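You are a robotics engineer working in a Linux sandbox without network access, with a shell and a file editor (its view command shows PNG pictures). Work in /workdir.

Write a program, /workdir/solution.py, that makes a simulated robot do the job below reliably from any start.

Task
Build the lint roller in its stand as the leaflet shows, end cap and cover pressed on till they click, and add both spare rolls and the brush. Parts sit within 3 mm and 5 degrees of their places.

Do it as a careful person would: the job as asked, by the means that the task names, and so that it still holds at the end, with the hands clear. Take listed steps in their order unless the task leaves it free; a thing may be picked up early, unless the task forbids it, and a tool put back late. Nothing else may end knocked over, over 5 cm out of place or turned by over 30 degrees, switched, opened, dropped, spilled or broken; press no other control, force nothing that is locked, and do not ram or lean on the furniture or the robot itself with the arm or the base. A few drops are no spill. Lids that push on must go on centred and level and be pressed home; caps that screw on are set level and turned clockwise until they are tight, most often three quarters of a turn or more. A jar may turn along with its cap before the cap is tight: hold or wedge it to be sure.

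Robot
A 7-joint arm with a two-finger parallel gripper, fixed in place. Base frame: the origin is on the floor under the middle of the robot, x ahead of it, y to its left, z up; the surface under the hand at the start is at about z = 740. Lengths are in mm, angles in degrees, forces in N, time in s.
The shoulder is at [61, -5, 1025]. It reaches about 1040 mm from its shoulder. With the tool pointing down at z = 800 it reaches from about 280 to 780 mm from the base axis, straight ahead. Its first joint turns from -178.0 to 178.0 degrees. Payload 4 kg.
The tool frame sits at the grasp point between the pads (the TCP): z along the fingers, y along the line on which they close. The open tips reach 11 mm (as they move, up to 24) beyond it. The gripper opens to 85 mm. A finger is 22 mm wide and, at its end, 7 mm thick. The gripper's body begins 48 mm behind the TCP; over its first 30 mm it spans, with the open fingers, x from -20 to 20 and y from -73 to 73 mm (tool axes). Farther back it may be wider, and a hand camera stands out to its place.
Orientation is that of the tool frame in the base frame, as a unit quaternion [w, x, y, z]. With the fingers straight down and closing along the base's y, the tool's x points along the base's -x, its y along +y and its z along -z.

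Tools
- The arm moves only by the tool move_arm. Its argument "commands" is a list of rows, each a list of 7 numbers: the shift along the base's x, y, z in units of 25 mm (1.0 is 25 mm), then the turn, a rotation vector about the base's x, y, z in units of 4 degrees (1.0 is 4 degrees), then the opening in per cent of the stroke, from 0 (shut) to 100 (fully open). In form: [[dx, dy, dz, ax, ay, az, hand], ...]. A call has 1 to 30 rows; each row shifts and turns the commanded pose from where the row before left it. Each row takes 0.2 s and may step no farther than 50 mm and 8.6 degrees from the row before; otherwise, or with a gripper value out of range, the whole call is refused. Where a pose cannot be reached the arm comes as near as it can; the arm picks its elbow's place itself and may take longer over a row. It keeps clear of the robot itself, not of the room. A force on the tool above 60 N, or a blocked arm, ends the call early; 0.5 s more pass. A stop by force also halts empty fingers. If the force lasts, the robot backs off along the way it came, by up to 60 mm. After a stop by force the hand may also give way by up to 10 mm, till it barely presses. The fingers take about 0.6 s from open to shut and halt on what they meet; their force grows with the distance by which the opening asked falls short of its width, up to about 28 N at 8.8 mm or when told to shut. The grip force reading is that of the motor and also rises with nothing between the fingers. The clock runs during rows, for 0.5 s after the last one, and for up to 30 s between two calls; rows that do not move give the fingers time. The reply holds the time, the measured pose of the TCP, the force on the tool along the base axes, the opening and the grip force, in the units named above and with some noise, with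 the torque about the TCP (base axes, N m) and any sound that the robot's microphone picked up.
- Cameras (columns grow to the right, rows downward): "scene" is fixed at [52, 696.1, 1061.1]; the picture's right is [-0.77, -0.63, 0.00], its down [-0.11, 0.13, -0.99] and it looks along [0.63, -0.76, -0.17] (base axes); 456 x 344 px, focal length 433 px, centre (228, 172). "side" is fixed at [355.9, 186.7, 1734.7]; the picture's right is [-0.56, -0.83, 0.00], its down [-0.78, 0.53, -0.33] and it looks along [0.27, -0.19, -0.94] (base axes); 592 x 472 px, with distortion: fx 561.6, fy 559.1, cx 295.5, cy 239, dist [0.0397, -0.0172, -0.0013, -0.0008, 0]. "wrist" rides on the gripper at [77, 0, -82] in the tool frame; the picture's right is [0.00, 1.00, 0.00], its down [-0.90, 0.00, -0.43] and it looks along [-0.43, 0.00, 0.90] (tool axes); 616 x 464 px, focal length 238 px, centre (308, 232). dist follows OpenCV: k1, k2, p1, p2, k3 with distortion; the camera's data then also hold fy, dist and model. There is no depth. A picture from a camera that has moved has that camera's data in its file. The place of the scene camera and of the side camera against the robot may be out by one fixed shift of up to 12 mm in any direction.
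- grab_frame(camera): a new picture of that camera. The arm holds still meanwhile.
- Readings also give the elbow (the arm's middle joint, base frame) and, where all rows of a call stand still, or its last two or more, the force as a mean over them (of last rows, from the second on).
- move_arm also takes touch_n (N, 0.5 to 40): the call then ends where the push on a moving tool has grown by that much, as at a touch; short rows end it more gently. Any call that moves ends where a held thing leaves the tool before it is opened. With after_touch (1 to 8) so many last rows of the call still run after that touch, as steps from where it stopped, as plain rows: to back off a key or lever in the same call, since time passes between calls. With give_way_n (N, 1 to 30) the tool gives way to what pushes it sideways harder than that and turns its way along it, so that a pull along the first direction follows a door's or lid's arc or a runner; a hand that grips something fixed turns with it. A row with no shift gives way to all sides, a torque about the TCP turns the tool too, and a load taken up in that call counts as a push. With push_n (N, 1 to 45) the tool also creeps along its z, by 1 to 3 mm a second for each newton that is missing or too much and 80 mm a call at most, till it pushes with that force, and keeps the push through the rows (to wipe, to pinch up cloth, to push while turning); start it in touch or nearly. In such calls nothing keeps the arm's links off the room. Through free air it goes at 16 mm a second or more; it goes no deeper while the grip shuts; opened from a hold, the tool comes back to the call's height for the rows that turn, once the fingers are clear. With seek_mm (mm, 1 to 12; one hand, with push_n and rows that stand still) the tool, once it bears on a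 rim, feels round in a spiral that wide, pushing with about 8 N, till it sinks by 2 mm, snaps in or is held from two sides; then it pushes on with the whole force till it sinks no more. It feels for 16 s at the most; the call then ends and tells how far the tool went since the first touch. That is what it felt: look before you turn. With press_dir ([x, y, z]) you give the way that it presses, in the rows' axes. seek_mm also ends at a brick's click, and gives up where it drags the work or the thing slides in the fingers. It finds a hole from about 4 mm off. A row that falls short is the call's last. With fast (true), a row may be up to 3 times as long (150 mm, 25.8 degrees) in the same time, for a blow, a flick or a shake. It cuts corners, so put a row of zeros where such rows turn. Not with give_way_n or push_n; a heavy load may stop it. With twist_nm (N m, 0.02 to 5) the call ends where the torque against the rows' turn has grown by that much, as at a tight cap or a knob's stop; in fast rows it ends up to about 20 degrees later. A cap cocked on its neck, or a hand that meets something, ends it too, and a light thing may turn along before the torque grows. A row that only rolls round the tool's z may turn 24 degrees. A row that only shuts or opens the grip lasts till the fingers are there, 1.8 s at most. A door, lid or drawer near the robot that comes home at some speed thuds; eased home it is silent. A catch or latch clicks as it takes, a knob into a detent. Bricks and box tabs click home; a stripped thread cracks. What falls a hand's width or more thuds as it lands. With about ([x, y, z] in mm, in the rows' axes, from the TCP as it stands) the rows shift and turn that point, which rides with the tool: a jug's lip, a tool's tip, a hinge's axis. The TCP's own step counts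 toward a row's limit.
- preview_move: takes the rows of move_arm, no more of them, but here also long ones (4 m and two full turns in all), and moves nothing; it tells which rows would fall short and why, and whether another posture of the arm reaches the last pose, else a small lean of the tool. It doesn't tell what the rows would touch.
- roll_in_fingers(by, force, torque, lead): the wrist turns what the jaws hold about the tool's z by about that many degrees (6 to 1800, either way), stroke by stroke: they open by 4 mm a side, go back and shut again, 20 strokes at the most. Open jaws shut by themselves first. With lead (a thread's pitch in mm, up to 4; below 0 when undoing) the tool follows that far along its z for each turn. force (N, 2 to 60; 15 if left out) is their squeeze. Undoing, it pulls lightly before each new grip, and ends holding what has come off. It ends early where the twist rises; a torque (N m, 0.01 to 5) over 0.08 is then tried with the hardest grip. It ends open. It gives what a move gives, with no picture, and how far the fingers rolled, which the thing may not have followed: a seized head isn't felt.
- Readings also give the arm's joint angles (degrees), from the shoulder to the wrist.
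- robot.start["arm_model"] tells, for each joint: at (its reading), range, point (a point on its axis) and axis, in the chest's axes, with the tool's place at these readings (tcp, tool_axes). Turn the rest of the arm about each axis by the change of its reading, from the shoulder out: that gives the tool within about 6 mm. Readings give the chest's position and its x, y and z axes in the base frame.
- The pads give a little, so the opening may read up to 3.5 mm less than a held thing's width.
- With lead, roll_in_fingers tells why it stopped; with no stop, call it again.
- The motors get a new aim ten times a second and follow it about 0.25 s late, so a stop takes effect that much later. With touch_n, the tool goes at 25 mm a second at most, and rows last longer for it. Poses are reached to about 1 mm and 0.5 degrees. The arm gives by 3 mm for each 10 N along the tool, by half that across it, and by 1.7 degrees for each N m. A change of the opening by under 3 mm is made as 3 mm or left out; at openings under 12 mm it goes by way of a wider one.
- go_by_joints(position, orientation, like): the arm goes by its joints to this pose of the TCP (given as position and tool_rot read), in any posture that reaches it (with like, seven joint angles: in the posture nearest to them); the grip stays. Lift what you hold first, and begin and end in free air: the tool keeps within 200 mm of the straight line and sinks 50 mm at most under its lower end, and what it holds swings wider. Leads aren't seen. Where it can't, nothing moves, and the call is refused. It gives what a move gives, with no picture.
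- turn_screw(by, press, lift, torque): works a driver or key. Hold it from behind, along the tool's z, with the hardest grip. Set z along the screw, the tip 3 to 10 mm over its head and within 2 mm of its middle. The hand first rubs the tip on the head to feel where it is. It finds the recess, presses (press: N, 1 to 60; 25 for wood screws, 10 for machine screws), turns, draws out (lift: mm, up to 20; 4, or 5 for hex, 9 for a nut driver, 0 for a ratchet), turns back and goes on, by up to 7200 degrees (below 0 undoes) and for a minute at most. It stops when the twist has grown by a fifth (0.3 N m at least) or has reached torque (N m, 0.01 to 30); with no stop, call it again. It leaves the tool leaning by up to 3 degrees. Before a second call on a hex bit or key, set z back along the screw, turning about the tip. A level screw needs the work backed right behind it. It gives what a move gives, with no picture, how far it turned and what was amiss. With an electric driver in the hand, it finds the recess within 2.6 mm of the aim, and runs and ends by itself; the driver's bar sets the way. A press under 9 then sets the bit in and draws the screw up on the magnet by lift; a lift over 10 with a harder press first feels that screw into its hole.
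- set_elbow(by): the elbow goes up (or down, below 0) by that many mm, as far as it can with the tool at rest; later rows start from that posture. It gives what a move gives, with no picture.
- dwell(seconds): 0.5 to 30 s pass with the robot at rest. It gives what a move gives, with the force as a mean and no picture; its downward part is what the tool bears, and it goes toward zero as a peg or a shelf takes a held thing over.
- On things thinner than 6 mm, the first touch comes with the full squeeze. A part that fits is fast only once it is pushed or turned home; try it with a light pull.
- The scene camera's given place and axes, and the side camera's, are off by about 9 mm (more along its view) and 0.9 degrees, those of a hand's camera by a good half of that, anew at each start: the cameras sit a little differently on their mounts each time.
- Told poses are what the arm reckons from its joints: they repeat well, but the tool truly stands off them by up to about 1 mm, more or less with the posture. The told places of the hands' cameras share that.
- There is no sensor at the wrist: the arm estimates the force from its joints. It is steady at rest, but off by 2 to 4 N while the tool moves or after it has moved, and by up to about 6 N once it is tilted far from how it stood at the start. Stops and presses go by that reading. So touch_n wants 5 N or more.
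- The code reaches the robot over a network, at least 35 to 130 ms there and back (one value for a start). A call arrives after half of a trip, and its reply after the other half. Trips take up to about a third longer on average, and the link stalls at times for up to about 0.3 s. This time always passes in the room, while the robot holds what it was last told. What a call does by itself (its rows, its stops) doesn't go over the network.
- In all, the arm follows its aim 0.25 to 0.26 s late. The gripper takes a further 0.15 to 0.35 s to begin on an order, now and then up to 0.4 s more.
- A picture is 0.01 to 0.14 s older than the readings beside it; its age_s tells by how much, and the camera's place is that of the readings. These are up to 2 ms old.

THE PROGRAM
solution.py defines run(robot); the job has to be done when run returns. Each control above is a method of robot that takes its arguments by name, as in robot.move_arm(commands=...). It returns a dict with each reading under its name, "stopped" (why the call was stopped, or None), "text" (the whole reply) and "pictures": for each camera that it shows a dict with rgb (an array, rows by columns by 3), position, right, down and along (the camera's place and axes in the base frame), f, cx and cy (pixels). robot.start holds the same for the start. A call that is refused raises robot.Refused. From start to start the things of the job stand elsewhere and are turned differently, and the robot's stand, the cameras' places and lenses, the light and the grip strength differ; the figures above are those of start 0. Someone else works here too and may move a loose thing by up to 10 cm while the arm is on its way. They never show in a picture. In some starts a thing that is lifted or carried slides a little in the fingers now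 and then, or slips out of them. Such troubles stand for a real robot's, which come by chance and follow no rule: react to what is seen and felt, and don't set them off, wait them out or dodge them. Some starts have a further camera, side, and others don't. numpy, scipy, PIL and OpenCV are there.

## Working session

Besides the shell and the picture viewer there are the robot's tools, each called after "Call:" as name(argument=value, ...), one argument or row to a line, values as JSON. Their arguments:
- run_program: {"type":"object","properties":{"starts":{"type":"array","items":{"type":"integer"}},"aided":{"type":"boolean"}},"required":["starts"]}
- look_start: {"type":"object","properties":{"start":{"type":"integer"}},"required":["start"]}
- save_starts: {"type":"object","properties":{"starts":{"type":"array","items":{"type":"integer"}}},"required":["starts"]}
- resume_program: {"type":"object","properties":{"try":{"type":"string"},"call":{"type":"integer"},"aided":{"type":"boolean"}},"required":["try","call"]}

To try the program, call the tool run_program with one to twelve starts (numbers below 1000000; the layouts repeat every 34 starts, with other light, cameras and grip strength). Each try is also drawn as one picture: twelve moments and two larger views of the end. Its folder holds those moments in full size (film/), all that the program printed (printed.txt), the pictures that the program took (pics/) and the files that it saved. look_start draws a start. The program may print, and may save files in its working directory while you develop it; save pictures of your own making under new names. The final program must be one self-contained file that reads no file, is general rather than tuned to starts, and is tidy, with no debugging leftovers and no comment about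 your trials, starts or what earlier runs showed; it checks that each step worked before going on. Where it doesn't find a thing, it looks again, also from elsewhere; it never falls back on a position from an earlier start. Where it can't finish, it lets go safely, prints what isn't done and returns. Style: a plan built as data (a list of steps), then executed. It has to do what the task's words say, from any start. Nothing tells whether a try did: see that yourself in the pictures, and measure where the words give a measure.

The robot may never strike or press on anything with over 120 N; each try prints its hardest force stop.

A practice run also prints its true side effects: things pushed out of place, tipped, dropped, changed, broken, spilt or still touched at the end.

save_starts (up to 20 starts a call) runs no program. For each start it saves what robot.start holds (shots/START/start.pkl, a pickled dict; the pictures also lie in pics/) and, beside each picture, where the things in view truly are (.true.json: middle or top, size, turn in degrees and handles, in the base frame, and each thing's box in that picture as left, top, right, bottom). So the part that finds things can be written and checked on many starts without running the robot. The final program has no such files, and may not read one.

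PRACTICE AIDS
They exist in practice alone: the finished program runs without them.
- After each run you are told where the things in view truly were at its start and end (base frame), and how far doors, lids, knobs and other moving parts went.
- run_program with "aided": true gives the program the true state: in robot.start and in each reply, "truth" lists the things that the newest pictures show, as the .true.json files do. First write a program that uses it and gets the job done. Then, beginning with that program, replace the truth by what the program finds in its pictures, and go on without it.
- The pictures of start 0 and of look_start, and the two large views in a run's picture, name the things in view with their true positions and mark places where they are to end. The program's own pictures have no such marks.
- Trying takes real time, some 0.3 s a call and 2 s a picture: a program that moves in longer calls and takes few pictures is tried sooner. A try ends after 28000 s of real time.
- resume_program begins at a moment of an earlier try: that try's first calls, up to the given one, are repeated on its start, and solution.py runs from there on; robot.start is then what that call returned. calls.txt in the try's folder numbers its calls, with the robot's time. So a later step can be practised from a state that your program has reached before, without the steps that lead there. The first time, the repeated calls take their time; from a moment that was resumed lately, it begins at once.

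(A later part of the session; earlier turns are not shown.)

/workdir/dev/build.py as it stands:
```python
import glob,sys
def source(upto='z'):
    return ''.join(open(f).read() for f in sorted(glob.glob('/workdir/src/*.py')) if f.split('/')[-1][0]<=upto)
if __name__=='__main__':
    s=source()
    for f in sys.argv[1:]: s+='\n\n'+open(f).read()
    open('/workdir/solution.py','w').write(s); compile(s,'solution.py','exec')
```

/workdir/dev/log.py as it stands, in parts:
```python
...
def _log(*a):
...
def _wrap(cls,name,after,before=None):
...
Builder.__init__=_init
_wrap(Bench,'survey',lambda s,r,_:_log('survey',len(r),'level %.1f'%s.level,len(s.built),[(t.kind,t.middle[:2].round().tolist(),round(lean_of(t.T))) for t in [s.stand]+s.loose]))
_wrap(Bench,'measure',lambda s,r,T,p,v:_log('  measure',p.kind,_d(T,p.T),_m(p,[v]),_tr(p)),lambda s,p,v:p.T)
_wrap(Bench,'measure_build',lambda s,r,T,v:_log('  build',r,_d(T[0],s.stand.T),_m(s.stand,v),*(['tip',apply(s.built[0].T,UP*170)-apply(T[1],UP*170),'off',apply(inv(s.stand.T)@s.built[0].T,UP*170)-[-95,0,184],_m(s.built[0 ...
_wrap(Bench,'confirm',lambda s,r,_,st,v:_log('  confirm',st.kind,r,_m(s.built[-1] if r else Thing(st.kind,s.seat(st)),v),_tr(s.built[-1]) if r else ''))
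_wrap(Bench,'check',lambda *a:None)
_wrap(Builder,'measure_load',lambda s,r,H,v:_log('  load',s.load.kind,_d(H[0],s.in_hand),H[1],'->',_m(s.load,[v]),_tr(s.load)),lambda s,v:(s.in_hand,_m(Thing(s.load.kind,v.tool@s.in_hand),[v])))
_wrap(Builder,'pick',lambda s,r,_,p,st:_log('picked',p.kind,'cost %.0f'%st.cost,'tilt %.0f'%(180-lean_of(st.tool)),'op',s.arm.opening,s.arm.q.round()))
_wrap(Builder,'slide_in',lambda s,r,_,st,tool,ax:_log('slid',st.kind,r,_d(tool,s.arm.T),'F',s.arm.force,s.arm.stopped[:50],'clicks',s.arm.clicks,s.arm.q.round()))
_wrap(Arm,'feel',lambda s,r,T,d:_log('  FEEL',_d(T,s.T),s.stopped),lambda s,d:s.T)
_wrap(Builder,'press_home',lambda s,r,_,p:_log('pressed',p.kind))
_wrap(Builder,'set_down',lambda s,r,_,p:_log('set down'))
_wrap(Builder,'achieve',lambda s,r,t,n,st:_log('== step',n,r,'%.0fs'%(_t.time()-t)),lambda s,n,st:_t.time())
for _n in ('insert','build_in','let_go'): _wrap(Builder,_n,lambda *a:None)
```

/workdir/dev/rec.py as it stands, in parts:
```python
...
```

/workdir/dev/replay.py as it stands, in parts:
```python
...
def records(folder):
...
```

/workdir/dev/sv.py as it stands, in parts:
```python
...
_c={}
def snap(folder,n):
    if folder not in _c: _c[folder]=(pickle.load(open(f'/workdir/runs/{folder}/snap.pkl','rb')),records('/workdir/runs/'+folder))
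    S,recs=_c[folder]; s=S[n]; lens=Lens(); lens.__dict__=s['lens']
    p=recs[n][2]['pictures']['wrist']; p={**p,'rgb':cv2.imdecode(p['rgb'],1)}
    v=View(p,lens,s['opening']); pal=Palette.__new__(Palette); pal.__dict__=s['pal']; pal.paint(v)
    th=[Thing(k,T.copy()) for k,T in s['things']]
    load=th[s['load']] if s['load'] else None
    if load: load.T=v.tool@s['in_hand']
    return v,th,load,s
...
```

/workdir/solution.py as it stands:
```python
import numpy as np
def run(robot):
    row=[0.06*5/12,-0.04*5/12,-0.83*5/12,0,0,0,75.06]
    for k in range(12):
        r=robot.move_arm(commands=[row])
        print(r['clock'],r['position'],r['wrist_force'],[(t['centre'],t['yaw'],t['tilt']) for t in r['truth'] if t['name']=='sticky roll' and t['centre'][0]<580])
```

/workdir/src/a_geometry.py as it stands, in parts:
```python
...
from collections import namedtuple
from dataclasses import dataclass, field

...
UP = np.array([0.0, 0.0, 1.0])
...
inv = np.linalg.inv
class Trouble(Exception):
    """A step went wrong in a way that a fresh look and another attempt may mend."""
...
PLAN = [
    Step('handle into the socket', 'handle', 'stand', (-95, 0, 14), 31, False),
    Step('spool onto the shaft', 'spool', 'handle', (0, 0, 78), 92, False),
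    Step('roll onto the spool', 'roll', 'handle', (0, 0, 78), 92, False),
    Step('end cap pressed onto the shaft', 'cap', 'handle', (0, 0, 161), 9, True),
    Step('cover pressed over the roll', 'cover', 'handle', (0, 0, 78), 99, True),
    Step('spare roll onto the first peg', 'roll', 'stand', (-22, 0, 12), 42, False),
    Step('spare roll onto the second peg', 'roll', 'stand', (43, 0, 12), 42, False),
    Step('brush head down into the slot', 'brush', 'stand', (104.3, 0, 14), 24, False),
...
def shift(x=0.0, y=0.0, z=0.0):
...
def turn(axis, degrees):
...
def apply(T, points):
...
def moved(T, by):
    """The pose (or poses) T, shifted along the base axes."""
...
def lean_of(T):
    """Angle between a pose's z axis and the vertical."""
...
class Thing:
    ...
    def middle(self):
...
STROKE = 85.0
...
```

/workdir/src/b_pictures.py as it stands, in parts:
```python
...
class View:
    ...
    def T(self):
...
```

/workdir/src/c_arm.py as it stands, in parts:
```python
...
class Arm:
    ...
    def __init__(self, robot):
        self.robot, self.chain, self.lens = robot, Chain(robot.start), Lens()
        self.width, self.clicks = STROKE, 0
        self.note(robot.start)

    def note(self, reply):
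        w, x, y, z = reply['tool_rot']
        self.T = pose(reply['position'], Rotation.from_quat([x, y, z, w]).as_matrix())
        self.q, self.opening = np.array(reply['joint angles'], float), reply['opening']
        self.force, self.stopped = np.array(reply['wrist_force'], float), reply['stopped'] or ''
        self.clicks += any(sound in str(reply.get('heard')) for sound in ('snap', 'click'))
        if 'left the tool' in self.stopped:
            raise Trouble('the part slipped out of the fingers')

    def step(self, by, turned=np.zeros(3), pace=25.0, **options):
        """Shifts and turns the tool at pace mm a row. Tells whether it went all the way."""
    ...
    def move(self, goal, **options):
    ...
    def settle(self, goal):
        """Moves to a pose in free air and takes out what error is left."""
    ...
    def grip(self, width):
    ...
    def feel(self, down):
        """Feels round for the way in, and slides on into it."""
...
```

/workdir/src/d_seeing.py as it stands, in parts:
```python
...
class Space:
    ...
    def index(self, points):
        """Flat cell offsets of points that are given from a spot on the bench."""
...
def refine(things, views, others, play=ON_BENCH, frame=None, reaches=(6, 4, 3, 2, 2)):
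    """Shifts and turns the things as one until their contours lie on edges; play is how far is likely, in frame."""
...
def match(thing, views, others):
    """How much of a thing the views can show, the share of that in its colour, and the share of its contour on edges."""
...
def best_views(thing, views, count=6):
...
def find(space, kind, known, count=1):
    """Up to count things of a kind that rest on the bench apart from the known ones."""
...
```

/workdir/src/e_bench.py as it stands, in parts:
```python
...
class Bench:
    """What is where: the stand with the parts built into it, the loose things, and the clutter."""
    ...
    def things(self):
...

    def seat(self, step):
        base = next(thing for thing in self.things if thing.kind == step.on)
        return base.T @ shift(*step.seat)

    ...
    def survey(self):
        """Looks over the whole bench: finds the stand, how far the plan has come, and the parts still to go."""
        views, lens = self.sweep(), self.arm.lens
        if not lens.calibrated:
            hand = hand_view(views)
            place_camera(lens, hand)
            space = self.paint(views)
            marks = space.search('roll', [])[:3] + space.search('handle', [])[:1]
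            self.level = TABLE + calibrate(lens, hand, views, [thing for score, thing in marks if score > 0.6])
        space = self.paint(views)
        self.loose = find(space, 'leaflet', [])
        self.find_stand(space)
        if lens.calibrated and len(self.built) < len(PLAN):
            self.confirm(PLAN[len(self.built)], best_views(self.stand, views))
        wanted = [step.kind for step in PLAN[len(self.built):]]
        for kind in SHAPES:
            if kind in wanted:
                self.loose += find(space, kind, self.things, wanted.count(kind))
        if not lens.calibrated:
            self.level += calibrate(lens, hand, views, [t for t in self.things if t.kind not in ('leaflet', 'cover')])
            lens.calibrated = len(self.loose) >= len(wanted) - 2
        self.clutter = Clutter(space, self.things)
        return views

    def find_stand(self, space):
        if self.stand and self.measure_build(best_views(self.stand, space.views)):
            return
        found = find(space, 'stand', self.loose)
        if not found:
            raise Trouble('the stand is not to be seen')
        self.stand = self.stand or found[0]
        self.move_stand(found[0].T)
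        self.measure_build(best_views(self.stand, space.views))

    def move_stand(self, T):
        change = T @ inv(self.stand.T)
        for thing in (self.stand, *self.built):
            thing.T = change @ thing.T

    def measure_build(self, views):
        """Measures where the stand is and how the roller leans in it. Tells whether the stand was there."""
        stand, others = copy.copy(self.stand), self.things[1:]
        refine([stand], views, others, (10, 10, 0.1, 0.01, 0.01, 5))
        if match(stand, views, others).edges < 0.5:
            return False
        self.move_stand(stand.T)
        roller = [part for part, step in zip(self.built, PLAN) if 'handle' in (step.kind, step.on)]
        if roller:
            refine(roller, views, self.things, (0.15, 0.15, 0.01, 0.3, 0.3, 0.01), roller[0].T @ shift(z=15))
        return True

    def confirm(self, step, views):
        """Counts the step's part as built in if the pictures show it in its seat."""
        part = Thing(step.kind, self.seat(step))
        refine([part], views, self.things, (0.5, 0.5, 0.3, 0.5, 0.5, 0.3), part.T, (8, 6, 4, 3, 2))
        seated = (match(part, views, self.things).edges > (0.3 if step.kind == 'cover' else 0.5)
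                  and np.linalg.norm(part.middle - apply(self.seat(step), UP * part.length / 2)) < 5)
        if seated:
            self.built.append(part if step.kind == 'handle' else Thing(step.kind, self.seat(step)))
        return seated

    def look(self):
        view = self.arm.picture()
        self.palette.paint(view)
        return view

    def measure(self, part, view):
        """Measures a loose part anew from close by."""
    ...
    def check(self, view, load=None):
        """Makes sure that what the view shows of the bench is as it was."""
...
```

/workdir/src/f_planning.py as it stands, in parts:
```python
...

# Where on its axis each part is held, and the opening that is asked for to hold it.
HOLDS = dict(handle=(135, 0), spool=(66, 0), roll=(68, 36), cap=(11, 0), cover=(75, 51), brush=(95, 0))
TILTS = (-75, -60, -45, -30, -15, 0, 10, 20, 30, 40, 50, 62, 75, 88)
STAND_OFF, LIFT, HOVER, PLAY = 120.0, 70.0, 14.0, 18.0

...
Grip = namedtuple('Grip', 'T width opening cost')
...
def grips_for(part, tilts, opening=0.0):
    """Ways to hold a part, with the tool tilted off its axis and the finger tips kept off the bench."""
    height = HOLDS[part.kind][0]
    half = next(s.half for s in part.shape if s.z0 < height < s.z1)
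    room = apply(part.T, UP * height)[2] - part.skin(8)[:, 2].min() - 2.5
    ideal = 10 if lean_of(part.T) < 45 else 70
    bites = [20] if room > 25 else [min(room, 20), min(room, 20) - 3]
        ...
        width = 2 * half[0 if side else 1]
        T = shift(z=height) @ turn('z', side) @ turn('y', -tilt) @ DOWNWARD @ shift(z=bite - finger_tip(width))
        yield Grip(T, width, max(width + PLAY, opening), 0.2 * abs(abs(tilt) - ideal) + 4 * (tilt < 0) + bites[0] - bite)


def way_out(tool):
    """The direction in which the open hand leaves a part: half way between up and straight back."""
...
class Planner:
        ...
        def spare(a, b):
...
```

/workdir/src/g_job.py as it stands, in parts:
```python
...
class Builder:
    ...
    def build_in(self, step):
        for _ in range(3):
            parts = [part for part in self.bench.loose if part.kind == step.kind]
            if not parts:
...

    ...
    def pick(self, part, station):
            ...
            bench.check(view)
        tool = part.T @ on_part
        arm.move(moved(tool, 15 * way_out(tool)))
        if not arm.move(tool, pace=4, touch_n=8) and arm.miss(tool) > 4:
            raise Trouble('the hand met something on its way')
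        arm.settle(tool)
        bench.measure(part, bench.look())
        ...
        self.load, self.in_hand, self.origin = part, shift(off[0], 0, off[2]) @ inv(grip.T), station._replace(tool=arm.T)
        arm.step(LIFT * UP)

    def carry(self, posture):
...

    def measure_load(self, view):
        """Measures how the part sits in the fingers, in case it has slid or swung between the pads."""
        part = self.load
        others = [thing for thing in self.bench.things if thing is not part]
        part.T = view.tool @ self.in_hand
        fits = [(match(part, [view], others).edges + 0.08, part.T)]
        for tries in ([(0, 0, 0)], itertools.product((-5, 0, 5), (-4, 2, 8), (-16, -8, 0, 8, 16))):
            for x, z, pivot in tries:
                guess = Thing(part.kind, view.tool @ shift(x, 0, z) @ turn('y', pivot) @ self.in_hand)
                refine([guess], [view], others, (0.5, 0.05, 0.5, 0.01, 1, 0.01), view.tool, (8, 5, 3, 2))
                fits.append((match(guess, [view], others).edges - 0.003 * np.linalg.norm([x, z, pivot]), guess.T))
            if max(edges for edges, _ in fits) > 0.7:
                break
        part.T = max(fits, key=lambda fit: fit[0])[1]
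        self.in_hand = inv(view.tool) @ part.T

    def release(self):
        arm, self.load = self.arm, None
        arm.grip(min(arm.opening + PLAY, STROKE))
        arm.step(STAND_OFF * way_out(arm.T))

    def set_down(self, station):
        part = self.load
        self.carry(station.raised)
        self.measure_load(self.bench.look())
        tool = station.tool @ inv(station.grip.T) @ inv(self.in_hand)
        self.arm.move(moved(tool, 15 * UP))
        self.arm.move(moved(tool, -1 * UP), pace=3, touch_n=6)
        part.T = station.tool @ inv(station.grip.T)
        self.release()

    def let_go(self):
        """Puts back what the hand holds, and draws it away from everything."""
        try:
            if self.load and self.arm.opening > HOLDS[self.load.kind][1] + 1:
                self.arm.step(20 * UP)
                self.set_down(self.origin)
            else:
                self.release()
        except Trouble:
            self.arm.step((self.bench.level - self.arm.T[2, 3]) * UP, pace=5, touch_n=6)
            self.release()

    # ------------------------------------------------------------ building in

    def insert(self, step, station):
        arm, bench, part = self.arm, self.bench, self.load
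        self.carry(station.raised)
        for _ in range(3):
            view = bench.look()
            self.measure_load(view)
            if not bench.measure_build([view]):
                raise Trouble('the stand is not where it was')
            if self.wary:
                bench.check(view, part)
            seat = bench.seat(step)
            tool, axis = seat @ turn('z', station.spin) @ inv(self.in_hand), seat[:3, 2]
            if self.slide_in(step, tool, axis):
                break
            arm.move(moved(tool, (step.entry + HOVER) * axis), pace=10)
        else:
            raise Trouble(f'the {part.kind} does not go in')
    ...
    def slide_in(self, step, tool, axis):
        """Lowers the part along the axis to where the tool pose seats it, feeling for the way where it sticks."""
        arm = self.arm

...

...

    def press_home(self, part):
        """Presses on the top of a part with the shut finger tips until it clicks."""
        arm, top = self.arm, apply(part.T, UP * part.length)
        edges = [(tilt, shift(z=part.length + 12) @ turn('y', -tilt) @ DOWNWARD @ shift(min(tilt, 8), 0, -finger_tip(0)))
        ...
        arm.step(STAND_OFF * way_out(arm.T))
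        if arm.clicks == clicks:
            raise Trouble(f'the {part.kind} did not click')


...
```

```bash
cd /workdir
python3 - <<'E'
import re
def sub(f,a,b):
    s=open(f).read(); assert s.count(a)==1,(f,a,s.count(a)); open(f,'w').write(s.replace(a,b))
A,B,C,D,Eb,F,G=['src/'+x for x in ('a_geometry.py','b_pictures.py','c_arm.py','d_seeing.py','e_bench.py','f_planning.py','g_job.py')]
sub(A,"import dataclass, field","import dataclass")
sub(A,"(-22, 0, 12), 42","(-22, 0, 14), 40"); sub(A,"(43, 0, 12), 42","(43, 0, 14), 40")
sub(F,"roll=(68, 36)","roll=(68, 41.3)")
sub(F,"# Where on its axis each part is held, and the opening that is asked for to hold it.","# Where on its axis each part is held, and the opening that is asked for to hold it.\n# A roll is held lightly: squeezed oval, it would bind on its post.")
sub(F,"ideal = 10 if lean_of(part.T) < 45 else 70","ideal = 10 if lean_of(part.T) < 45 else 55")
sub(F,"""        yield Grip(T, width, max(width + PLAY, opening), 0.2 * abs(abs(tilt) - ideal) + 4 * (tilt < 0) + bites[0] - bite)""",
"""        cost = 0.2 * abs(abs(tilt) - ideal) + 4 * (tilt < 0) + 6 * (tilt > 65) + bites[0] - bite
        yield Grip(T, width, max(width + PLAY, opening), cost)""")
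sub(Eb,"""        if lens.calibrated and len(self.built) < len(PLAN):
            self.confirm(PLAN[len(self.built)], best_views(self.stand, views))
        wanted""","        wanted")
sub(Eb,"""        if not lens.calibrated:
            self.level += calibrate""","""        if lens.calibrated and wanted and len(self.spare(wanted[0])) < wanted.count(wanted[0]):
            self.confirm(PLAN[len(self.built)], best_views(self.stand, views))
        if not lens.calibrated:
            self.level += calibrate""")
sub(Eb,"""    def seat(self, step):""","""    def spare(self, kind):
        return [thing for thing in self.loose if thing.kind == kind]

    def seat(self, step):""")
s=open(Eb).read(); a=s.index("    def find_stand("); b=s.index("    def look(self)")
s=s[:a]+'''    def find_stand(self, space):
        if self.stand:
            with suppress(Trouble):
                return self.measure_build(best_views(self.stand, space.views))
        found = find(space, 'stand', self.loose)
        if not found:
            raise Trouble('the stand is not to be seen')
        self.stand = self.stand or found[0]
        self.move_stand(found[0].T)
        self.measure_build(best_views(self.stand, space.views))

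    def move_stand(self, T):
        change = T @ inv(self.stand.T)
        for thing in (self.stand, *self.built):
            thing.T = change @ thing.T

    def measure_build(self, views):
        """Measures where the stand is and how the roller leans in it, if the views show enough of them."""
        stand, others = copy.copy(self.stand), self.things[1:]
        refine([stand], views, others, (3, 3, 0.1, 0.01, 0.01, 2))
        seen, _, edges = match(stand, views, others)
        if seen < 0.15:
            return
        if edges < 0.5:
            raise Trouble('the stand is not where it was')
        self.move_stand(stand.T)
        roller = [part for part, step in zip(self.built, PLAN) if 'handle' in (step.kind, step.on)]
        if roller:
            refine(roller, views, self.things, (0.15, 0.15, 0.01, 0.3, 0.3, 0.01), roller[0].T @ shift(z=15))

    def confirm(self, step, views):
        """Counts the step's part as built in if the pictures show it in its seat."""
        part = Thing(step.kind, self.seat(step))
        refine([part], views, self.things, (0.5, 0.5, 0.5, 0.5, 0.5, 0.3), part.T, (8, 6, 4, 3, 2))
        seated = (match(part, views, self.things).edges > 0.5
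                  and np.linalg.norm(part.middle - apply(self.seat(step), UP * part.length / 2)) < 5)
        if seated:
            self.built.append(part if step.kind == 'handle' else Thing(step.kind, self.seat(step)))
        return seated

'''+s[b:]
open(Eb,'w').write(s)
sub(A,"from dataclasses","from contextlib import suppress\nfrom dataclasses")
sub(G,"parts = [part for part in self.bench.loose if part.kind == step.kind]","parts = self.bench.spare(step.kind)")
sub(G,"""        tool = part.T @ on_part
        arm.move(moved(tool, 15 * way_out(tool)))
        if not""","""        tool = part.T @ on_part
        arm.move(moved(tool, NEAR * way_out(tool)))
        bench.measure(part, bench.look())
        tool = part.T @ on_part
        if not""")
sub(F,"STAND_OFF, LIFT, HOVER, PLAY = 120.0, 70.0, 14.0, 18.0","STAND_OFF, NEAR, LIFT, HOVER, PLAY = 120.0, 40.0, 70.0, 14.0, 18.0")
s=open(G).read(); a=s.index("    def measure_load("); b=s.index("    def release(")
s=s[:a]+'''    def measure_load(self, view):
        """Measures how the part sits in the fingers. Tells how far it has slid up between the pads."""
        part = self.load
        others = [thing for thing in self.bench.things if thing is not part]
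        part.T = before = view.tool @ self.in_hand

        def fit(across, along, pivot):
            guess = Thing(part.kind, view.tool @ turn('y', pivot) @ shift(across) @ self.in_hand @ shift(z=along))
            refine([guess], [view], others, (0.5, 0.05, 0.5, 0.01, 1, 0.01), view.tool, (8, 5, 3, 2))
            return match(guess, [view], others).edges - 0.003 * np.linalg.norm([across, along, pivot]), guess.T

        fits = [(match(part, [view], others).edges + 0.08, before), fit(0, 0, 0)]
        if max(edges for edges, _ in fits) < 0.7:
            far = itertools.starmap(fit, itertools.product((-4, 0, 4), (-10, -5, 0, 5, 10), (-16, -8, 0, 8, 16)))
            fits += [(edges - 0.15, T) for edges, T in far]
        part.T = max(fits, key=lambda pair: pair[0])[1]
        self.in_hand = inv(view.tool) @ part.T
        _, colour, edges = match(part, [view], others)
        if edges < 0.3 or colour < 0.2:
            raise Trouble(f'the {part.kind} is not in the fingers as it was taken')
        return (inv(before) @ part.T)[2, 3]

'''+s[b:]
a=s.index("    def set_down("); b=s.index("    def press_home(")
s=s[:a]+'''    def set_down(self, station):
        part = self.load
        self.carry(station.raised)
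        with suppress(Trouble):
            self.measure_load(self.bench.look())
        tool = station.tool @ inv(station.grip.T) @ inv(self.in_hand)
        self.arm.move(moved(tool, 25 * UP))
        self.arm.move(moved(tool, -1 * UP), pace=3, touch_n=6)
        part.T = station.tool @ inv(station.grip.T)
        self.release()

    def let_go(self):
        """Puts back what the hand holds, and draws it away from everything."""
        arm = self.arm
        with suppress(Trouble):
            if self.load and arm.holding:
                arm.step(20 * UP)
                self.set_down(self.origin)
                return
        with suppress(Trouble):
            if self.load and arm.holding:
                arm.step((self.bench.level - arm.T[2, 3]) * UP, pace=5, touch_n=6)
        self.release()

    # ------------------------------------------------------------ building in

    def insert(self, step, station):
        arm, bench, part = self.arm, self.bench, self.load
        self.carry(station.raised)
        for _ in range(3):
            view = bench.look()
            self.measure_load(view)
            bench.measure_build([view])
            if self.wary:
                bench.check(view, part)
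            seat = bench.seat(step)
            tool, axis = seat @ turn('z', station.spin) @ inv(self.in_hand), seat[:3, 2]
            if self.slide_in(step, tool, axis):
                break
            arm.move(moved(tool, (step.entry + HOVER) * axis), pace=10)
        else:
            raise Trouble(f'the {part.kind} does not go in')
        self.release()
        bench.loose.remove(part)
        view = bench.look()
        bench.measure_build([view])
        if not bench.confirm(step, [view]):
            raise Trouble(f'the {part.kind} is not in its seat')
        bench.measure_build([view])

    def slide_in(self, step, tool, axis):
        """Lowers the part along the axis to where the tool pose seats it. Tells whether it got there."""
        arm = self.arm

        def lower(height, touch):
            arm.step((height - (arm.T - tool)[:3, 3] @ axis) * axis, pace=4, touch_n=touch)
            return (arm.T - tool)[:3, 3] @ axis

        arm.settle(moved(tool, (step.entry + 8) * axis))
        inside = max(step.entry - 10, 1)
        if lower(inside, 6) > inside + 4 and lower(inside, 8) > inside + 4:
            arm.feel(-axis)
        view = self.bench.look()
        slid = self.measure_load(view)
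        self.bench.measure_build([view])
        if (arm.T - tool)[:3, 3] @ axis + slid > inside + 4.5:
            return False
        return lower(-2, 8) < 5 or lower(-2, 14) < 5

'''+s[b:]
open(G,'w').write(s)
sub(G,"""        if arm.clicks == clicks:
            raise Trouble(f'the {part.kind} did not click')""","""        if arm.clicks == clicks:
            raise Trouble(f'the {part.kind} did not click')
        self.bench.measure_build([self.bench.look()])""")
sub(G,"arm, top = self.arm, apply(part.T, UP * part.length)","arm = self.arm")
sub(G,"""        arm.step(LIFT * UP)
""","""        arm.holding = True
        arm.step(LIFT * UP)
""")
sub(G,"        arm, self.load = self.arm, None\n","        arm, self.load = self.arm, None\n        arm.holding = False\n")
sub(C,"self.width, self.clicks = STROKE, 0","self.width, self.clicks, self.holding = STROKE, 0, False")
sub(C,"""        if 'left the tool' in self.stopped:
""","""        if self.holding and 'left the tool' in self.stopped:
            self.holding = False
""")
sub('dev/log.py',"_wrap(Bench,'check',lambda *a:None)","""_wrap(Bench,'check',lambda *a:None)
_oef=open_end_first
def open_end_first(c,v):
    r=_oef(c,v); _log('  open end evidence %.4f'%r); return r
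_SN={}
_lk=Bench.look
def _look(self):
    v=_lk(self); b=_B[0]; th=self.things
    _SN[b.arm.robot.n]=dict(things=[(t.kind,t.T.copy()) for t in th],nb=len(self.built),load=b.load and b.load in th and th.index(b.load),in_hand=b.in_hand,lens=copy.deepcopy(self.arm.lens.__dict__),pal=self.palette.__dict__,truth=b.arm.robot.truth,level=self.level,opening=self.arm.opening)
    _pk.dump(_SN,open('snap.pkl','wb')); return v
Bench.look=_look""")
sub('dev/log.py',"_log('  build',r,","_log('  build',")
sub('dev/sv.py',"records('/workdir/runs/'+folder))","[r for r in records('/workdir/runs/'+folder) if 'refused' not in r[2]])")
sub('dev/log.py',"[(t.kind,t.middle[:2].round().tolist(),round(lean_of(t.T))) for t in [s.stand]+s.loose]","' '.join('%s(%.0f,%.0f,%.0f)'%(t.kind[:4],*t.middle[:2],lean_of(t.T)) for t in [s.stand]+s.loose)")
E
python3 dev/build.py dev/log.py dev/rec.py
```

```text
(no output)
```

```bash
cd /workdir && python3 - <<'E'
def sub(f,a,b):
    s=open(f).read(); assert s.count(a)==1,(f,a,s.count(a)); open(f,'w').write(s.replace(a,b))
sub('src/g_job.py',"""        slid = self.measure_load(view)
        self.bench.measure_build([view])
        if (arm.T - tool)[:3, 3] @ axis + slid > inside + 4.5:
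""","""        tool = moved(tool, -self.measure_load(view) * axis)
        self.bench.measure_build([view])
        if (arm.T - tool)[:3, 3] @ axis > inside + 4.5:
""")
E
python3 dev/build.py dev/log.py dev/rec.py
```

```text
(no output)
```

Call:
run_program(
  starts=[24,25,26,27,28,29,30,31,32,33,15,18],
  aided=true,
)

```text
start 24: the program did not end by itself; ended at 37 s after 29 calls; force stops 0; side effects: none; picture: runs/018_start24/film.png
truly, at the start (base frame, mm): roller stand middle [624.0, -122.0, 767.0], turned -91.0 degrees; roller handle middle [519.0, 214.0, 825.0], turned 130.0 degrees; spool middle [531.0, -60.0, 781.0], turned 126.0 degrees; sticky roll middle [691.0, -320.0, 780.0], turned -87.0 degrees; sticky roll middle [527.0, -325.0, 780.0], turned 58.0 degrees; sticky roll middle [733.0, -105.0, 780.0], turned -123.0 degrees; clothes brush middle [533.0, 96.0, 795.0], turned -100.0 degrees; end cap middle [505.0, -197.0, 748.0], turned -38.0 degrees; roller cover middle [752.0, 226.0, 767.0], turned 45.0 degrees; handle block middle [690.0, 100.0, 755.0], turned -90.0 degrees
truly, at the end (base frame, mm): roller stand middle [624.0, -122.0, 767.0], turned -91.0 degrees; roller handle middle [519.0, 214.0, 825.0], turned 130.0 degrees; spool middle [531.0, -60.0, 781.0], turned 126.0 degrees; sticky roll middle [691.0, -320.0, 780.0], turned -87.0 degrees; sticky roll middle [527.0, -325.0, 780.0], turned 58.0 degrees; sticky roll middle [733.0, -105.0, 780.0], turned -123.0 degrees; clothes brush middle [533.0, 96.0, 795.0], turned -100.0 degrees; end cap middle [505.0, -197.0, 748.0], turned -38.0 degrees; roller cover middle [752.0, 226.0, 767.0], turned 45.0 degrees; leaflet middle [890.0, -117.0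, 873.0], turned -92.0 degrees

start 25: the program ran to its end; ended at 388 s after 264 calls; force stops 0; side effects: none; picture: runs/018_start25/film.png
truly, at the start (base frame, mm): roller stand middle [640.0, -178.0, 767.0], turned -79.0 degrees; roller handle middle [585.0, 111.0, 825.0], turned -76.0 degrees; spool middle [455.0, 168.0, 781.0], turned -18.0 degrees; sticky roll middle [554.0, 17.0, 780.0], turned 111.0 degrees; sticky roll middle [459.0, -49.0, 780.0], turned 158.0 degrees; sticky roll middle [521.0, -229.0, 780.0], turned -76.0 degrees; clothes brush middle [686.0, 127.0, 795.0], turned -125.0 degrees; end cap middle [460.0, 85.0, 748.0], turned 9.0 degrees; roller cover middle [541.0, 358.0, 767.0], turned 11.0 degrees; leaflet middle [840.0, -73.0, 873.0], turned -92.0 degrees
truly, at the end (base frame, mm): roller stand middle [640.0, -178.0, 767.0], turned -79.0 degrees; roller handle middle [622.0, -85.0, 839.0], turned -100.0 degrees; spool middle [622.0, -85.0, 873.0], turned -74.0 degrees; sticky roll middle [648.0, -220.0, 794.0], turned 41.0 degrees; sticky roll middle [635.0, -157.0, 794.0], turned 129.0 degrees; sticky roll middle [622.0, -85.0, 872.0], turned -49.0 degrees; clothes brush middle [660.0, -281.0, 809.0], turned 102.0 degrees; end cap middle [622.0, -85.0, 923.0], turned -9.0 degrees; roller cover middle [622.0, -85.0, 885.0], turned -153.0 degrees; leaflet middle [840.0, -73.0, 873.0], turned -92.0 degrees
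The lint roller is built.

start 26: the program did not end by itself; ended at 39 s after 30 calls; force stops 0; side effects: none; picture: runs/018_start26/film.png
truly, at the start (base frame, mm): roller stand middle [617.0, 24.0, 767.0], turned 178.0 degrees; roller handle middle [529.0, 204.0, 825.0], turned -163.0 degrees; spool middle [512.0, 104.0, 781.0], turned 1.0 degrees; sticky roll middle [563.0, -102.0, 780.0], turned -172.0 degrees; sticky roll middle [845.0, -246.0, 780.0], turned -155.0 degrees; sticky roll middle [653.0, -83.0, 780.0], turned -136.0 degrees; clothes brush middle [687.0, -210.0, 795.0], turned -51.0 degrees; end cap middle [642.0, 398.0, 748.0], turned -84.0 degrees; roller cover middle [734.0, 148.0, 767.0], turned 135.0 degrees; handle block middle [690.0, 250.0, 755.0], turned -90.0 degrees; leaflet middle [894.0, 48.0, 873.0], turned -89.0 degrees
truly, at the end (base frame, mm): roller stand middle [617.0, 24.0, 767.0], turned 178.0 degrees; roller handle middle [529.0, 204.0, 825.0], turned -163.0 degrees; spool middle [512.0, 104.0, 781.0], turned 1.0 degrees; sticky roll middle [563.0, -102.0, 780.0], turned -172.0 degrees; sticky roll middle [845.0, -246.0, 780.0], turned -155.0 degrees; sticky roll middle [653.0, -83.0, 780.0], turned -136.0 degrees; clothes brush middle [687.0, -210.0, 795.0], turned -51.0 degrees; end cap middle [642.0, 398.0, 748.0], turned -84.0 degrees; roller cover middle [734.0, 148.0, 767.0], turned 135.0 degrees

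start 27: the program ran to its end; ended at 382 s after 267 calls; force stops 0; side effects: none; picture: runs/018_start27/film.png
truly, at the start (base frame, mm): roller stand middle [633.0, -79.0, 767.0], turned -95.0 degrees; roller handle middle [656.0, 287.0, 825.0], turned 110.0 degrees; spool middle [586.0, 324.0, 781.0], turned 7.0 degrees; sticky roll middle [497.0, -211.0, 780.0], turned -12.0 degrees; sticky roll middle [427.0, -226.0, 780.0], turned -93.0 degrees; sticky roll middle [470.0, -308.0, 780.0], turned 134.0 degrees; clothes brush middle [521.0, -85.0, 795.0], turned 39.0 degrees; end cap middle [506.0, 3.0, 748.0], turned 16.0 degrees; roller cover middle [496.0, 127.0, 767.0], turned 46.0 degrees; sock peg middle [477.0, 403.0, 779.0], turned -90.0 degrees; sock peg middle [533.0, 403.0, 779.0], turned -90.0 degrees; sock peg middle [477.0, 455.0, 779.0], turned -90.0 degrees; airer post middle [650.0, 395.0, 847.0], turned -90.0 degrees; sock peg middle [533.0, 455.0, 779.0], turned -90.0 degrees; handle block middle [640.0, 150.0, 755.0], turned -90.0 degrees; peg block middle [505.0, 455.0, 758.0], turned -90.0 degrees
truly, at the end (base frame, mm): roller stand middle [633.0, -79.0, 767.0], turned -95.0 degrees; roller handle middle [642.0, 16.0, 839.0], turned 79.0 degrees; spool middle [642.0, 16.0, 873.0], turned -21.0 degrees; sticky roll middle [635.0, -57.0, 794.0], turned -92.0 degrees; sticky roll middle [630.0, -121.0, 794.0], turned -129.0 degrees; sticky roll middle [642.0, 16.0, 872.0], turned -171.0 degrees; clothes brush middle [624.0, -182.0, 809.0], turned 86.0 degrees; end cap middle [642.0, 16.0, 923.0], turned 56.0 degrees; roller cover middle [642.0, 16.0, 885.0], turned -125.0 degrees; leaflet middle [844.0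, -58.0, 873.0], turned -91.0 degrees; handle block middle [640.0, 150.0, 755.0], turned -90.0 degrees
The lint roller is built.

start 28: the program ran to its end; ended at 524 s after 293 calls; force stops 0; side effects: none; picture: runs/018_start28/film.png
truly, at the start (base frame, mm): roller stand middle [735.0, -46.0, 767.0], turned -90.0 degrees; roller handle middle [635.0, 110.0, 825.0], turned 168.0 degrees; spool middle [681.0, 240.0, 781.0], turned -108.0 degrees; sticky roll middle [622.0, -214.0, 780.0], turned 57.0 degrees; sticky roll middle [638.0, -318.0, 780.0], turned -47.0 degrees; sticky roll middle [752.0, -270.0, 780.0], turned 0.0 degrees; clothes brush middle [824.0, -37.0, 795.0], turned -79.0 degrees; end cap middle [654.0, 4.0, 748.0], turned 91.0 degrees; roller cover middle [632.0, -109.0, 767.0], turned -88.0 degrees; handle block middle [790.0, 150.0, 755.0], turned -90.0 degrees; sock peg middle [627.0, 403.0, 779.0], turned -90.0 degrees; sock peg middle [683.0, 403.0, 779.0], turned -90.0 degrees; sock peg middle [627.0, 455.0, 779.0], turned -90.0 degrees; airer post middle [800.0, 395.0, 847.0], turned -90.0 degrees; sock peg middle [683.0, 455.0, 779.0], turned -90.0 degrees
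truly, at the end (base frame, mm): roller stand middle [735.0, -46.0, 767.0], turned -90.0 degrees; roller handle middle [735.0, 49.0, 839.0], turned 151.0 degrees; spool middle [735.0, 49.0, 873.0], turned -132.0 degrees; sticky roll middle [735.0, -89.0, 794.0], turned 157.0 degrees; sticky roll middle [735.0, 49.0, 872.0], turned -15.0 degrees; sticky roll middle [735.0, -24.0, 794.0], turned 60.0 degrees; clothes brush middle [736.0, -151.0, 809.0], turned -90.0 degrees; end cap middle [735.0, 49.0, 923.0], turned 120.0 degrees; roller cover middle [735.0, 49.0, 885.0], turned 159.0 degrees; leaflet middle [982.0, -40.0, 873.0], turned -91.0 degrees; handle block middle [790.0, 150.0, 755.0], turned -90.0 degrees
spare roll onto the second peg: the roll is not where it was
The lint roller is built.

start 29: the program ran to its end; ended at 588 s after 338 calls; force stops 0; side effects: none; picture: runs/018_start29/film.png
truly, at the start (base frame, mm): roller stand middle [672.0, 7.0, 767.0], turned -91.0 degrees; roller handle middle [578.0, 209.0, 825.0], turned -103.0 degrees; spool middle [769.0, 45.0, 781.0], turned 124.0 degrees; sticky roll middle [555.0, -122.0, 780.0], turned 144.0 degrees; sticky roll middle [690.0, -207.0, 780.0], turned -138.0 degrees; sticky roll middle [577.0, 107.0, 780.0], turned 117.0 degrees; clothes brush middle [556.0, -22.0, 795.0], turned 95.0 degrees; end cap middle [564.0, 388.0, 748.0], turned 168.0 degrees; roller cover middle [720.0, 367.0, 767.0], turned -130.0 degrees; handle block middle [740.0, 250.0, 755.0], turned -90.0 degrees; sock peg middle [577.0, 503.0, 779.0], turned -90.0 degrees
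truly, at the end (base frame, mm): roller stand middle [672.0, 7.0, 767.0], turned -91.0 degrees; roller handle middle [673.0, 102.0, 839.0], turned -110.0 degrees; spool middle [673.0, 102.0, 873.0], turned 150.0 degrees; sticky roll middle [673.0, 102.0, 872.0], turned 178.0 degrees; sticky roll middle [671.0, -36.0, 794.0], turned -61.0 degrees; sticky roll middle [672.0, 29.0, 794.0], turned -94.0 degrees; clothes brush middle [670.0, -97.0, 809.0], turned 91.0 degrees; end cap middle [673.0, 102.0, 923.0], turned 150.0 degrees; roller cover middle [673.0, 102.0, 885.0], turned 120.0 degrees; leaflet middle [918.0, 81.0, 873.0], turned -91.0 degrees; handle block middle [740.0, 250.0, 755.0], turned -90.0 degrees
roll onto the spool: the roll is not in its seat
spare roll onto the second peg: no roll is to be seen
The lint roller is built.

start 30: the program ran to its end; ended at 385 s after 261 calls; force stops 0; side effects: none; picture: runs/018_start30/film.png
truly, at the start (base frame, mm): roller stand middle [649.0, -11.0, 767.0], turned -87.0 degrees; roller handle middle [552.0, 222.0, 825.0], turned -56.0 degrees; spool middle [554.0, 70.0, 781.0], turned -127.0 degrees; sticky roll middle [548.0, -263.0, 780.0], turned -21.0 degrees; sticky roll middle [636.0, -225.0, 780.0], turned -77.0 degrees; sticky roll middle [631.0, -309.0, 780.0], turned -108.0 degrees; clothes brush middle [733.0, -78.0, 795.0], turned -15.0 degrees; end cap middle [549.0, -99.0, 748.0], turned -80.0 degrees; roller cover middle [673.0, 323.0, 767.0], turned -1.0 degrees
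truly, at the end (base frame, mm): roller stand middle [649.0, -11.0, 767.0], turned -87.0 degrees; roller handle middle [644.0, 83.0, 839.0], turned -78.0 degrees; spool middle [644.0, 83.0, 873.0], turned -102.0 degrees; sticky roll middle [644.0, 84.0, 872.0], turned 20.0 degrees; sticky roll middle [651.0, -54.0, 794.0], turned -86.0 degrees; sticky roll middle [648.0, 11.0, 794.0], turned -71.0 degrees; clothes brush middle [655.0, -115.0, 809.0], turned -86.0 degrees; end cap middle [644.0, 83.0, 923.0], turned -60.0 degrees; roller cover middle [644.0, 83.0, 885.0], turned 139.0 degrees; leaflet middle [887.0, -18.0, 873.0], turned -92.0 degrees; handle block middle [690.0, 200.0, 755.0], turned -90.0 degrees
The lint roller is built.

start 31: the program ran to its end; ended at 370 s after 269 calls; force stops 0; side effects: none; picture: runs/018_start31/film.png
truly, at the start (base frame, mm): roller stand middle [640.0, -44.0, 767.0], turned -86.0 degrees; roller handle middle [576.0, 282.0, 825.0], turned 46.0 degrees; spool middle [693.0, 235.0, 781.0], turned 5.0 degrees; sticky roll middle [736.0, 19.0, 780.0], turned 92.0 degrees; sticky roll middle [613.0, -253.0, 780.0], turned -126.0 degrees; sticky roll middle [516.0, 35.0, 780.0], turned -61.0 degrees; clothes brush middle [735.0, -78.0, 795.0], turned -140.0 degrees; end cap middle [543.0, -329.0, 748.0], turned -145.0 degrees; roller cover middle [524.0, 160.0, 767.0], turned -78.0 degrees; handle block middle [690.0, 150.0, 755.0], turned -90.0 degrees
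truly, at the end (base frame, mm): roller stand middle [640.0, -44.0, 767.0], turned -86.0 degrees; roller handle middle [633.0, 51.0, 839.0], turned 23.0 degrees; spool middle [633.0, 51.0, 873.0], turned -10.0 degrees; sticky roll middle [643.0, -87.0, 794.0], turned 75.0 degrees; sticky roll middle [633.0, 50.0, 872.0], turned -101.0 degrees; sticky roll middle [638.0, -22.0, 794.0], turned -58.0 degrees; clothes brush middle [648.0, -147.0, 809.0], turned -87.0 degrees; end cap middle [633.0, 51.0, 923.0], turned -111.0 degrees; roller cover middle [633.0, 51.0, 885.0], turned 109.0 degrees; leaflet middle [892.0, -13.0, 873.0], turned -91.0 degrees; handle block middle [690.0, 150.0, 755.0], turned -90.0 degrees
The lint roller is built.

start 32: the program ran to its end; ended at 491 s after 346 calls; force stops 0; side effects: none; picture: runs/018_start32/film.png
truly, at the start (base frame, mm): roller stand middle [776.0, -52.0, 767.0], turned 106.0 degrees; roller handle middle [847.0, 341.0, 825.0], turned -75.0 degrees; spool middle [660.0, -1.0, 781.0], turned 12.0 degrees; sticky roll middle [602.0, -271.0, 780.0], turned 2.0 degrees; sticky roll middle [649.0, -69.0, 780.0], turned 9.0 degrees; sticky roll middle [694.0, -241.0, 780.0], turned -102.0 degrees; clothes brush middle [661.0, -155.0, 795.0], turned -149.0 degrees; end cap middle [612.0, 171.0, 748.0], turned 88.0 degrees; roller cover middle [613.0, 280.0, 767.0], turned 71.0 degrees
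truly, at the end (base frame, mm): roller stand middle [776.0, -52.0, 767.0], turned 105.0 degrees; roller handle middle [802.0, -144.0, 839.0], turned -87.0 degrees; spool middle [802.0, -144.0, 873.0], turned -59.0 degrees; sticky roll middle [765.0, -10.0, 794.0], turned 120.0 degrees; sticky roll middle [782.0, -73.0, 794.0], turned 42.0 degrees; sticky roll middle [802.0, -144.0, 872.0], turned -89.0 degrees; clothes brush middle [749.0, 48.0, 809.0], turned -75.0 degrees; end cap middle [802.0, -144.0, 923.0], turned 15.0 degrees; roller cover middle [802.0, -144.0, 885.0], turned 166.0 degrees; handle block middle [790.0, 200.0, 755.0], turned -90.0 degrees; leaflet middle [983.0, -83.0, 873.0], turned -88.0 degrees; airer post middle [800.0, 445.0, 847.0], turned -90.0 degrees
roll onto the spool: the part slipped out of the fingers
spare roll onto the second peg: no roll is to be seen
The lint roller is built.

start 33: the program did not end by itself; ended at 33 s after 25 calls; force stops 0; side effects: none; picture: runs/018_start33/film.png
truly, at the start (base frame, mm): roller stand middle [696.0, -104.0, 767.0], turned -91.0 degrees; roller handle middle [585.0, 175.0, 825.0], turned -146.0 degrees; spool middle [793.0, 245.0, 781.0], turned -19.0 degrees; sticky roll middle [515.0, 80.0, 780.0], turned -33.0 degrees; sticky roll middle [558.0, -75.0, 780.0], turned -96.0 degrees; sticky roll middle [782.0, 48.0, 780.0], turned 10.0 degrees; clothes brush middle [604.0, -2.0, 795.0], turned -60.0 degrees; end cap middle [584.0, -159.0, 748.0], turned 111.0 degrees; roller cover middle [582.0, 301.0, 767.0], turned -85.0 degrees; handle block middle [740.0, 150.0, 755.0], turned -90.0 degrees; sock peg middle [577.0, 403.0, 779.0], turned -90.0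 degrees; sock peg middle [633.0, 403.0, 779.0], turned -90.0 degrees; airer post middle [750.0, 395.0, 847.0], turned -90.0 degrees; sock peg middle [577.0, 455.0, 779.0], turned -90.0 degrees
truly, at the end (base frame, mm): roller stand middle [696.0, -104.0, 767.0], turned -91.0 degrees; roller handle middle [585.0, 175.0, 825.0], turned -146.0 degrees; spool middle [793.0, 245.0, 781.0], turned -19.0 degrees; sticky roll middle [515.0, 80.0, 780.0], turned -33.0 degrees; sticky roll middle [558.0, -75.0, 780.0], turned -96.0 degrees; sticky roll middle [782.0, 48.0, 780.0], turned 10.0 degrees; clothes brush middle [604.0, -2.0, 795.0], turned -60.0 degrees; end cap middle [584.0, -159.0, 748.0], turned 111.0 degrees; roller cover middle [582.0, 301.0, 767.0], turned -85.0 degrees; leaflet middle [925.0, -121.0, 873.0], turned -90.0 degrees

start 15: the program ran to its end; ended at 710 s after 462 calls; force stops 0; side effects: none; picture: runs/018_start15/film.png
truly, at the start (base frame, mm): roller stand middle [639.0, 6.0, 767.0], turned 89.0 degrees; roller handle middle [525.0, 292.0, 825.0], turned 69.0 degrees; spool middle [622.0, 198.0, 781.0], turned 170.0 degrees; sticky roll middle [533.0, -54.0, 780.0], turned 0.0 degrees; sticky roll middle [501.0, -186.0, 780.0], turned 131.0 degrees; sticky roll middle [735.0, -236.0, 780.0], turned 175.0 degrees; clothes brush middle [718.0, -31.0, 795.0], turned 11.0 degrees; end cap middle [532.0, 20.0, 748.0], turned -49.0 degrees; roller cover middle [737.0, 119.0, 767.0], turned 61.0 degrees; handle block middle [690.0, 200.0, 755.0], turned -90.0 degrees
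truly, at the end (base frame, mm): roller stand middle [639.0, 6.0, 767.0], turned 89.0 degrees; roller handle middle [638.0, -88.0, 839.0], turned 7.0 degrees; spool middle [638.0, -88.0, 873.0], turned 139.0 degrees; sticky roll middle [639.0, -16.0, 794.0], turned 15.0 degrees; sticky roll middle [638.0, -87.0, 872.0], turned 110.0 degrees; sticky roll middle [639.0, 50.0, 794.0], turned -77.0 degrees; clothes brush middle [640.0, 111.0, 809.0], turned 89.0 degrees; end cap middle [638.0, -88.0, 923.0], turned -119.0 degrees; roller cover middle [638.0, -88.0, 885.0], turned 135.0 degrees; handle block middle [689.0, 200.0, 755.0], turned -91.0 degrees; leaflet middle [887.0, -10.0, 873.0], turned -90.0 degrees; airer post middle [700.0, 445.0, 847.0], turned -90.0 degrees; sock peg middle [583.0, 453.0, 779.0], turned -90.0 degrees; post block middle [700.0, 445.0, 760.0], turned -90.0 degrees; sock peg middle [583.0, 505.0, 779.0], turned -90.0 degrees
end cap pressed onto the shaft: the arm falls short of a pose
end cap pressed onto the shaft: no cap is to be seen
end cap pressed onto the shaft: the cap does not go in
The lint roller is built.

start 18: the program ran to its end; ended at 464 s after 353 calls; force stops 0; side effects: none; picture: runs/018_start18/film.png
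truly, at the start (base frame, mm): roller stand middle [512.0, 517.0, 767.0], turned 120.0 degrees; roller handle middle [246.0, 625.0, 825.0], turned 33.0 degrees; spool middle [373.0, 369.0, 781.0], turned -111.0 degrees; sticky roll middle [515.0, 289.0, 780.0], turned 1.0 degrees; sticky roll middle [672.0, 288.0, 780.0], turned -4.0 degrees; sticky roll middle [687.0, 390.0, 780.0], turned -147.0 degrees; clothes brush middle [309.0, 551.0, 795.0], turned 161.0 degrees; end cap middle [411.0, 422.0, 748.0], turned 58.0 degrees; roller cover middle [402.0, 837.0, 767.0], turned 6.0 degrees
truly, at the end (base frame, mm): roller stand middle [512.0, 517.0, 767.0], turned 120.0 degrees; roller handle middle [560.0, 435.0, 839.0], turned 3.0 degrees; spool middle [560.0, 435.0, 873.0], turned -110.0 degrees; sticky roll middle [527.0, 295.0, 780.0], turned 1.0 degrees; sticky roll middle [560.0, 436.0, 872.0], turned 8.0 degrees; sticky roll middle [687.0, 390.0, 780.0], turned -147.0 degrees; clothes brush middle [309.0, 551.0, 795.0], turned 161.0 degrees; end cap middle [560.0, 435.0, 923.0], turned 34.0 degrees; roller cover middle [560.0, 435.0, 885.0], turned -149.0 degrees
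spare roll onto the first peg: no clear way for the arm
spare roll onto the first peg: no clear way for the arm
spare roll onto the first peg: no clear way for the arm
spare roll onto the first peg: the arm finds no way to a posture
spare roll onto the first peg: the arm finds no way to a posture
spare roll onto the first peg: the arm finds no way to a posture
spare roll onto the first peg: the arm finds no way to a posture
Not done: spare roll onto the first peg; spare roll onto the second peg; brush head down into the slot
```

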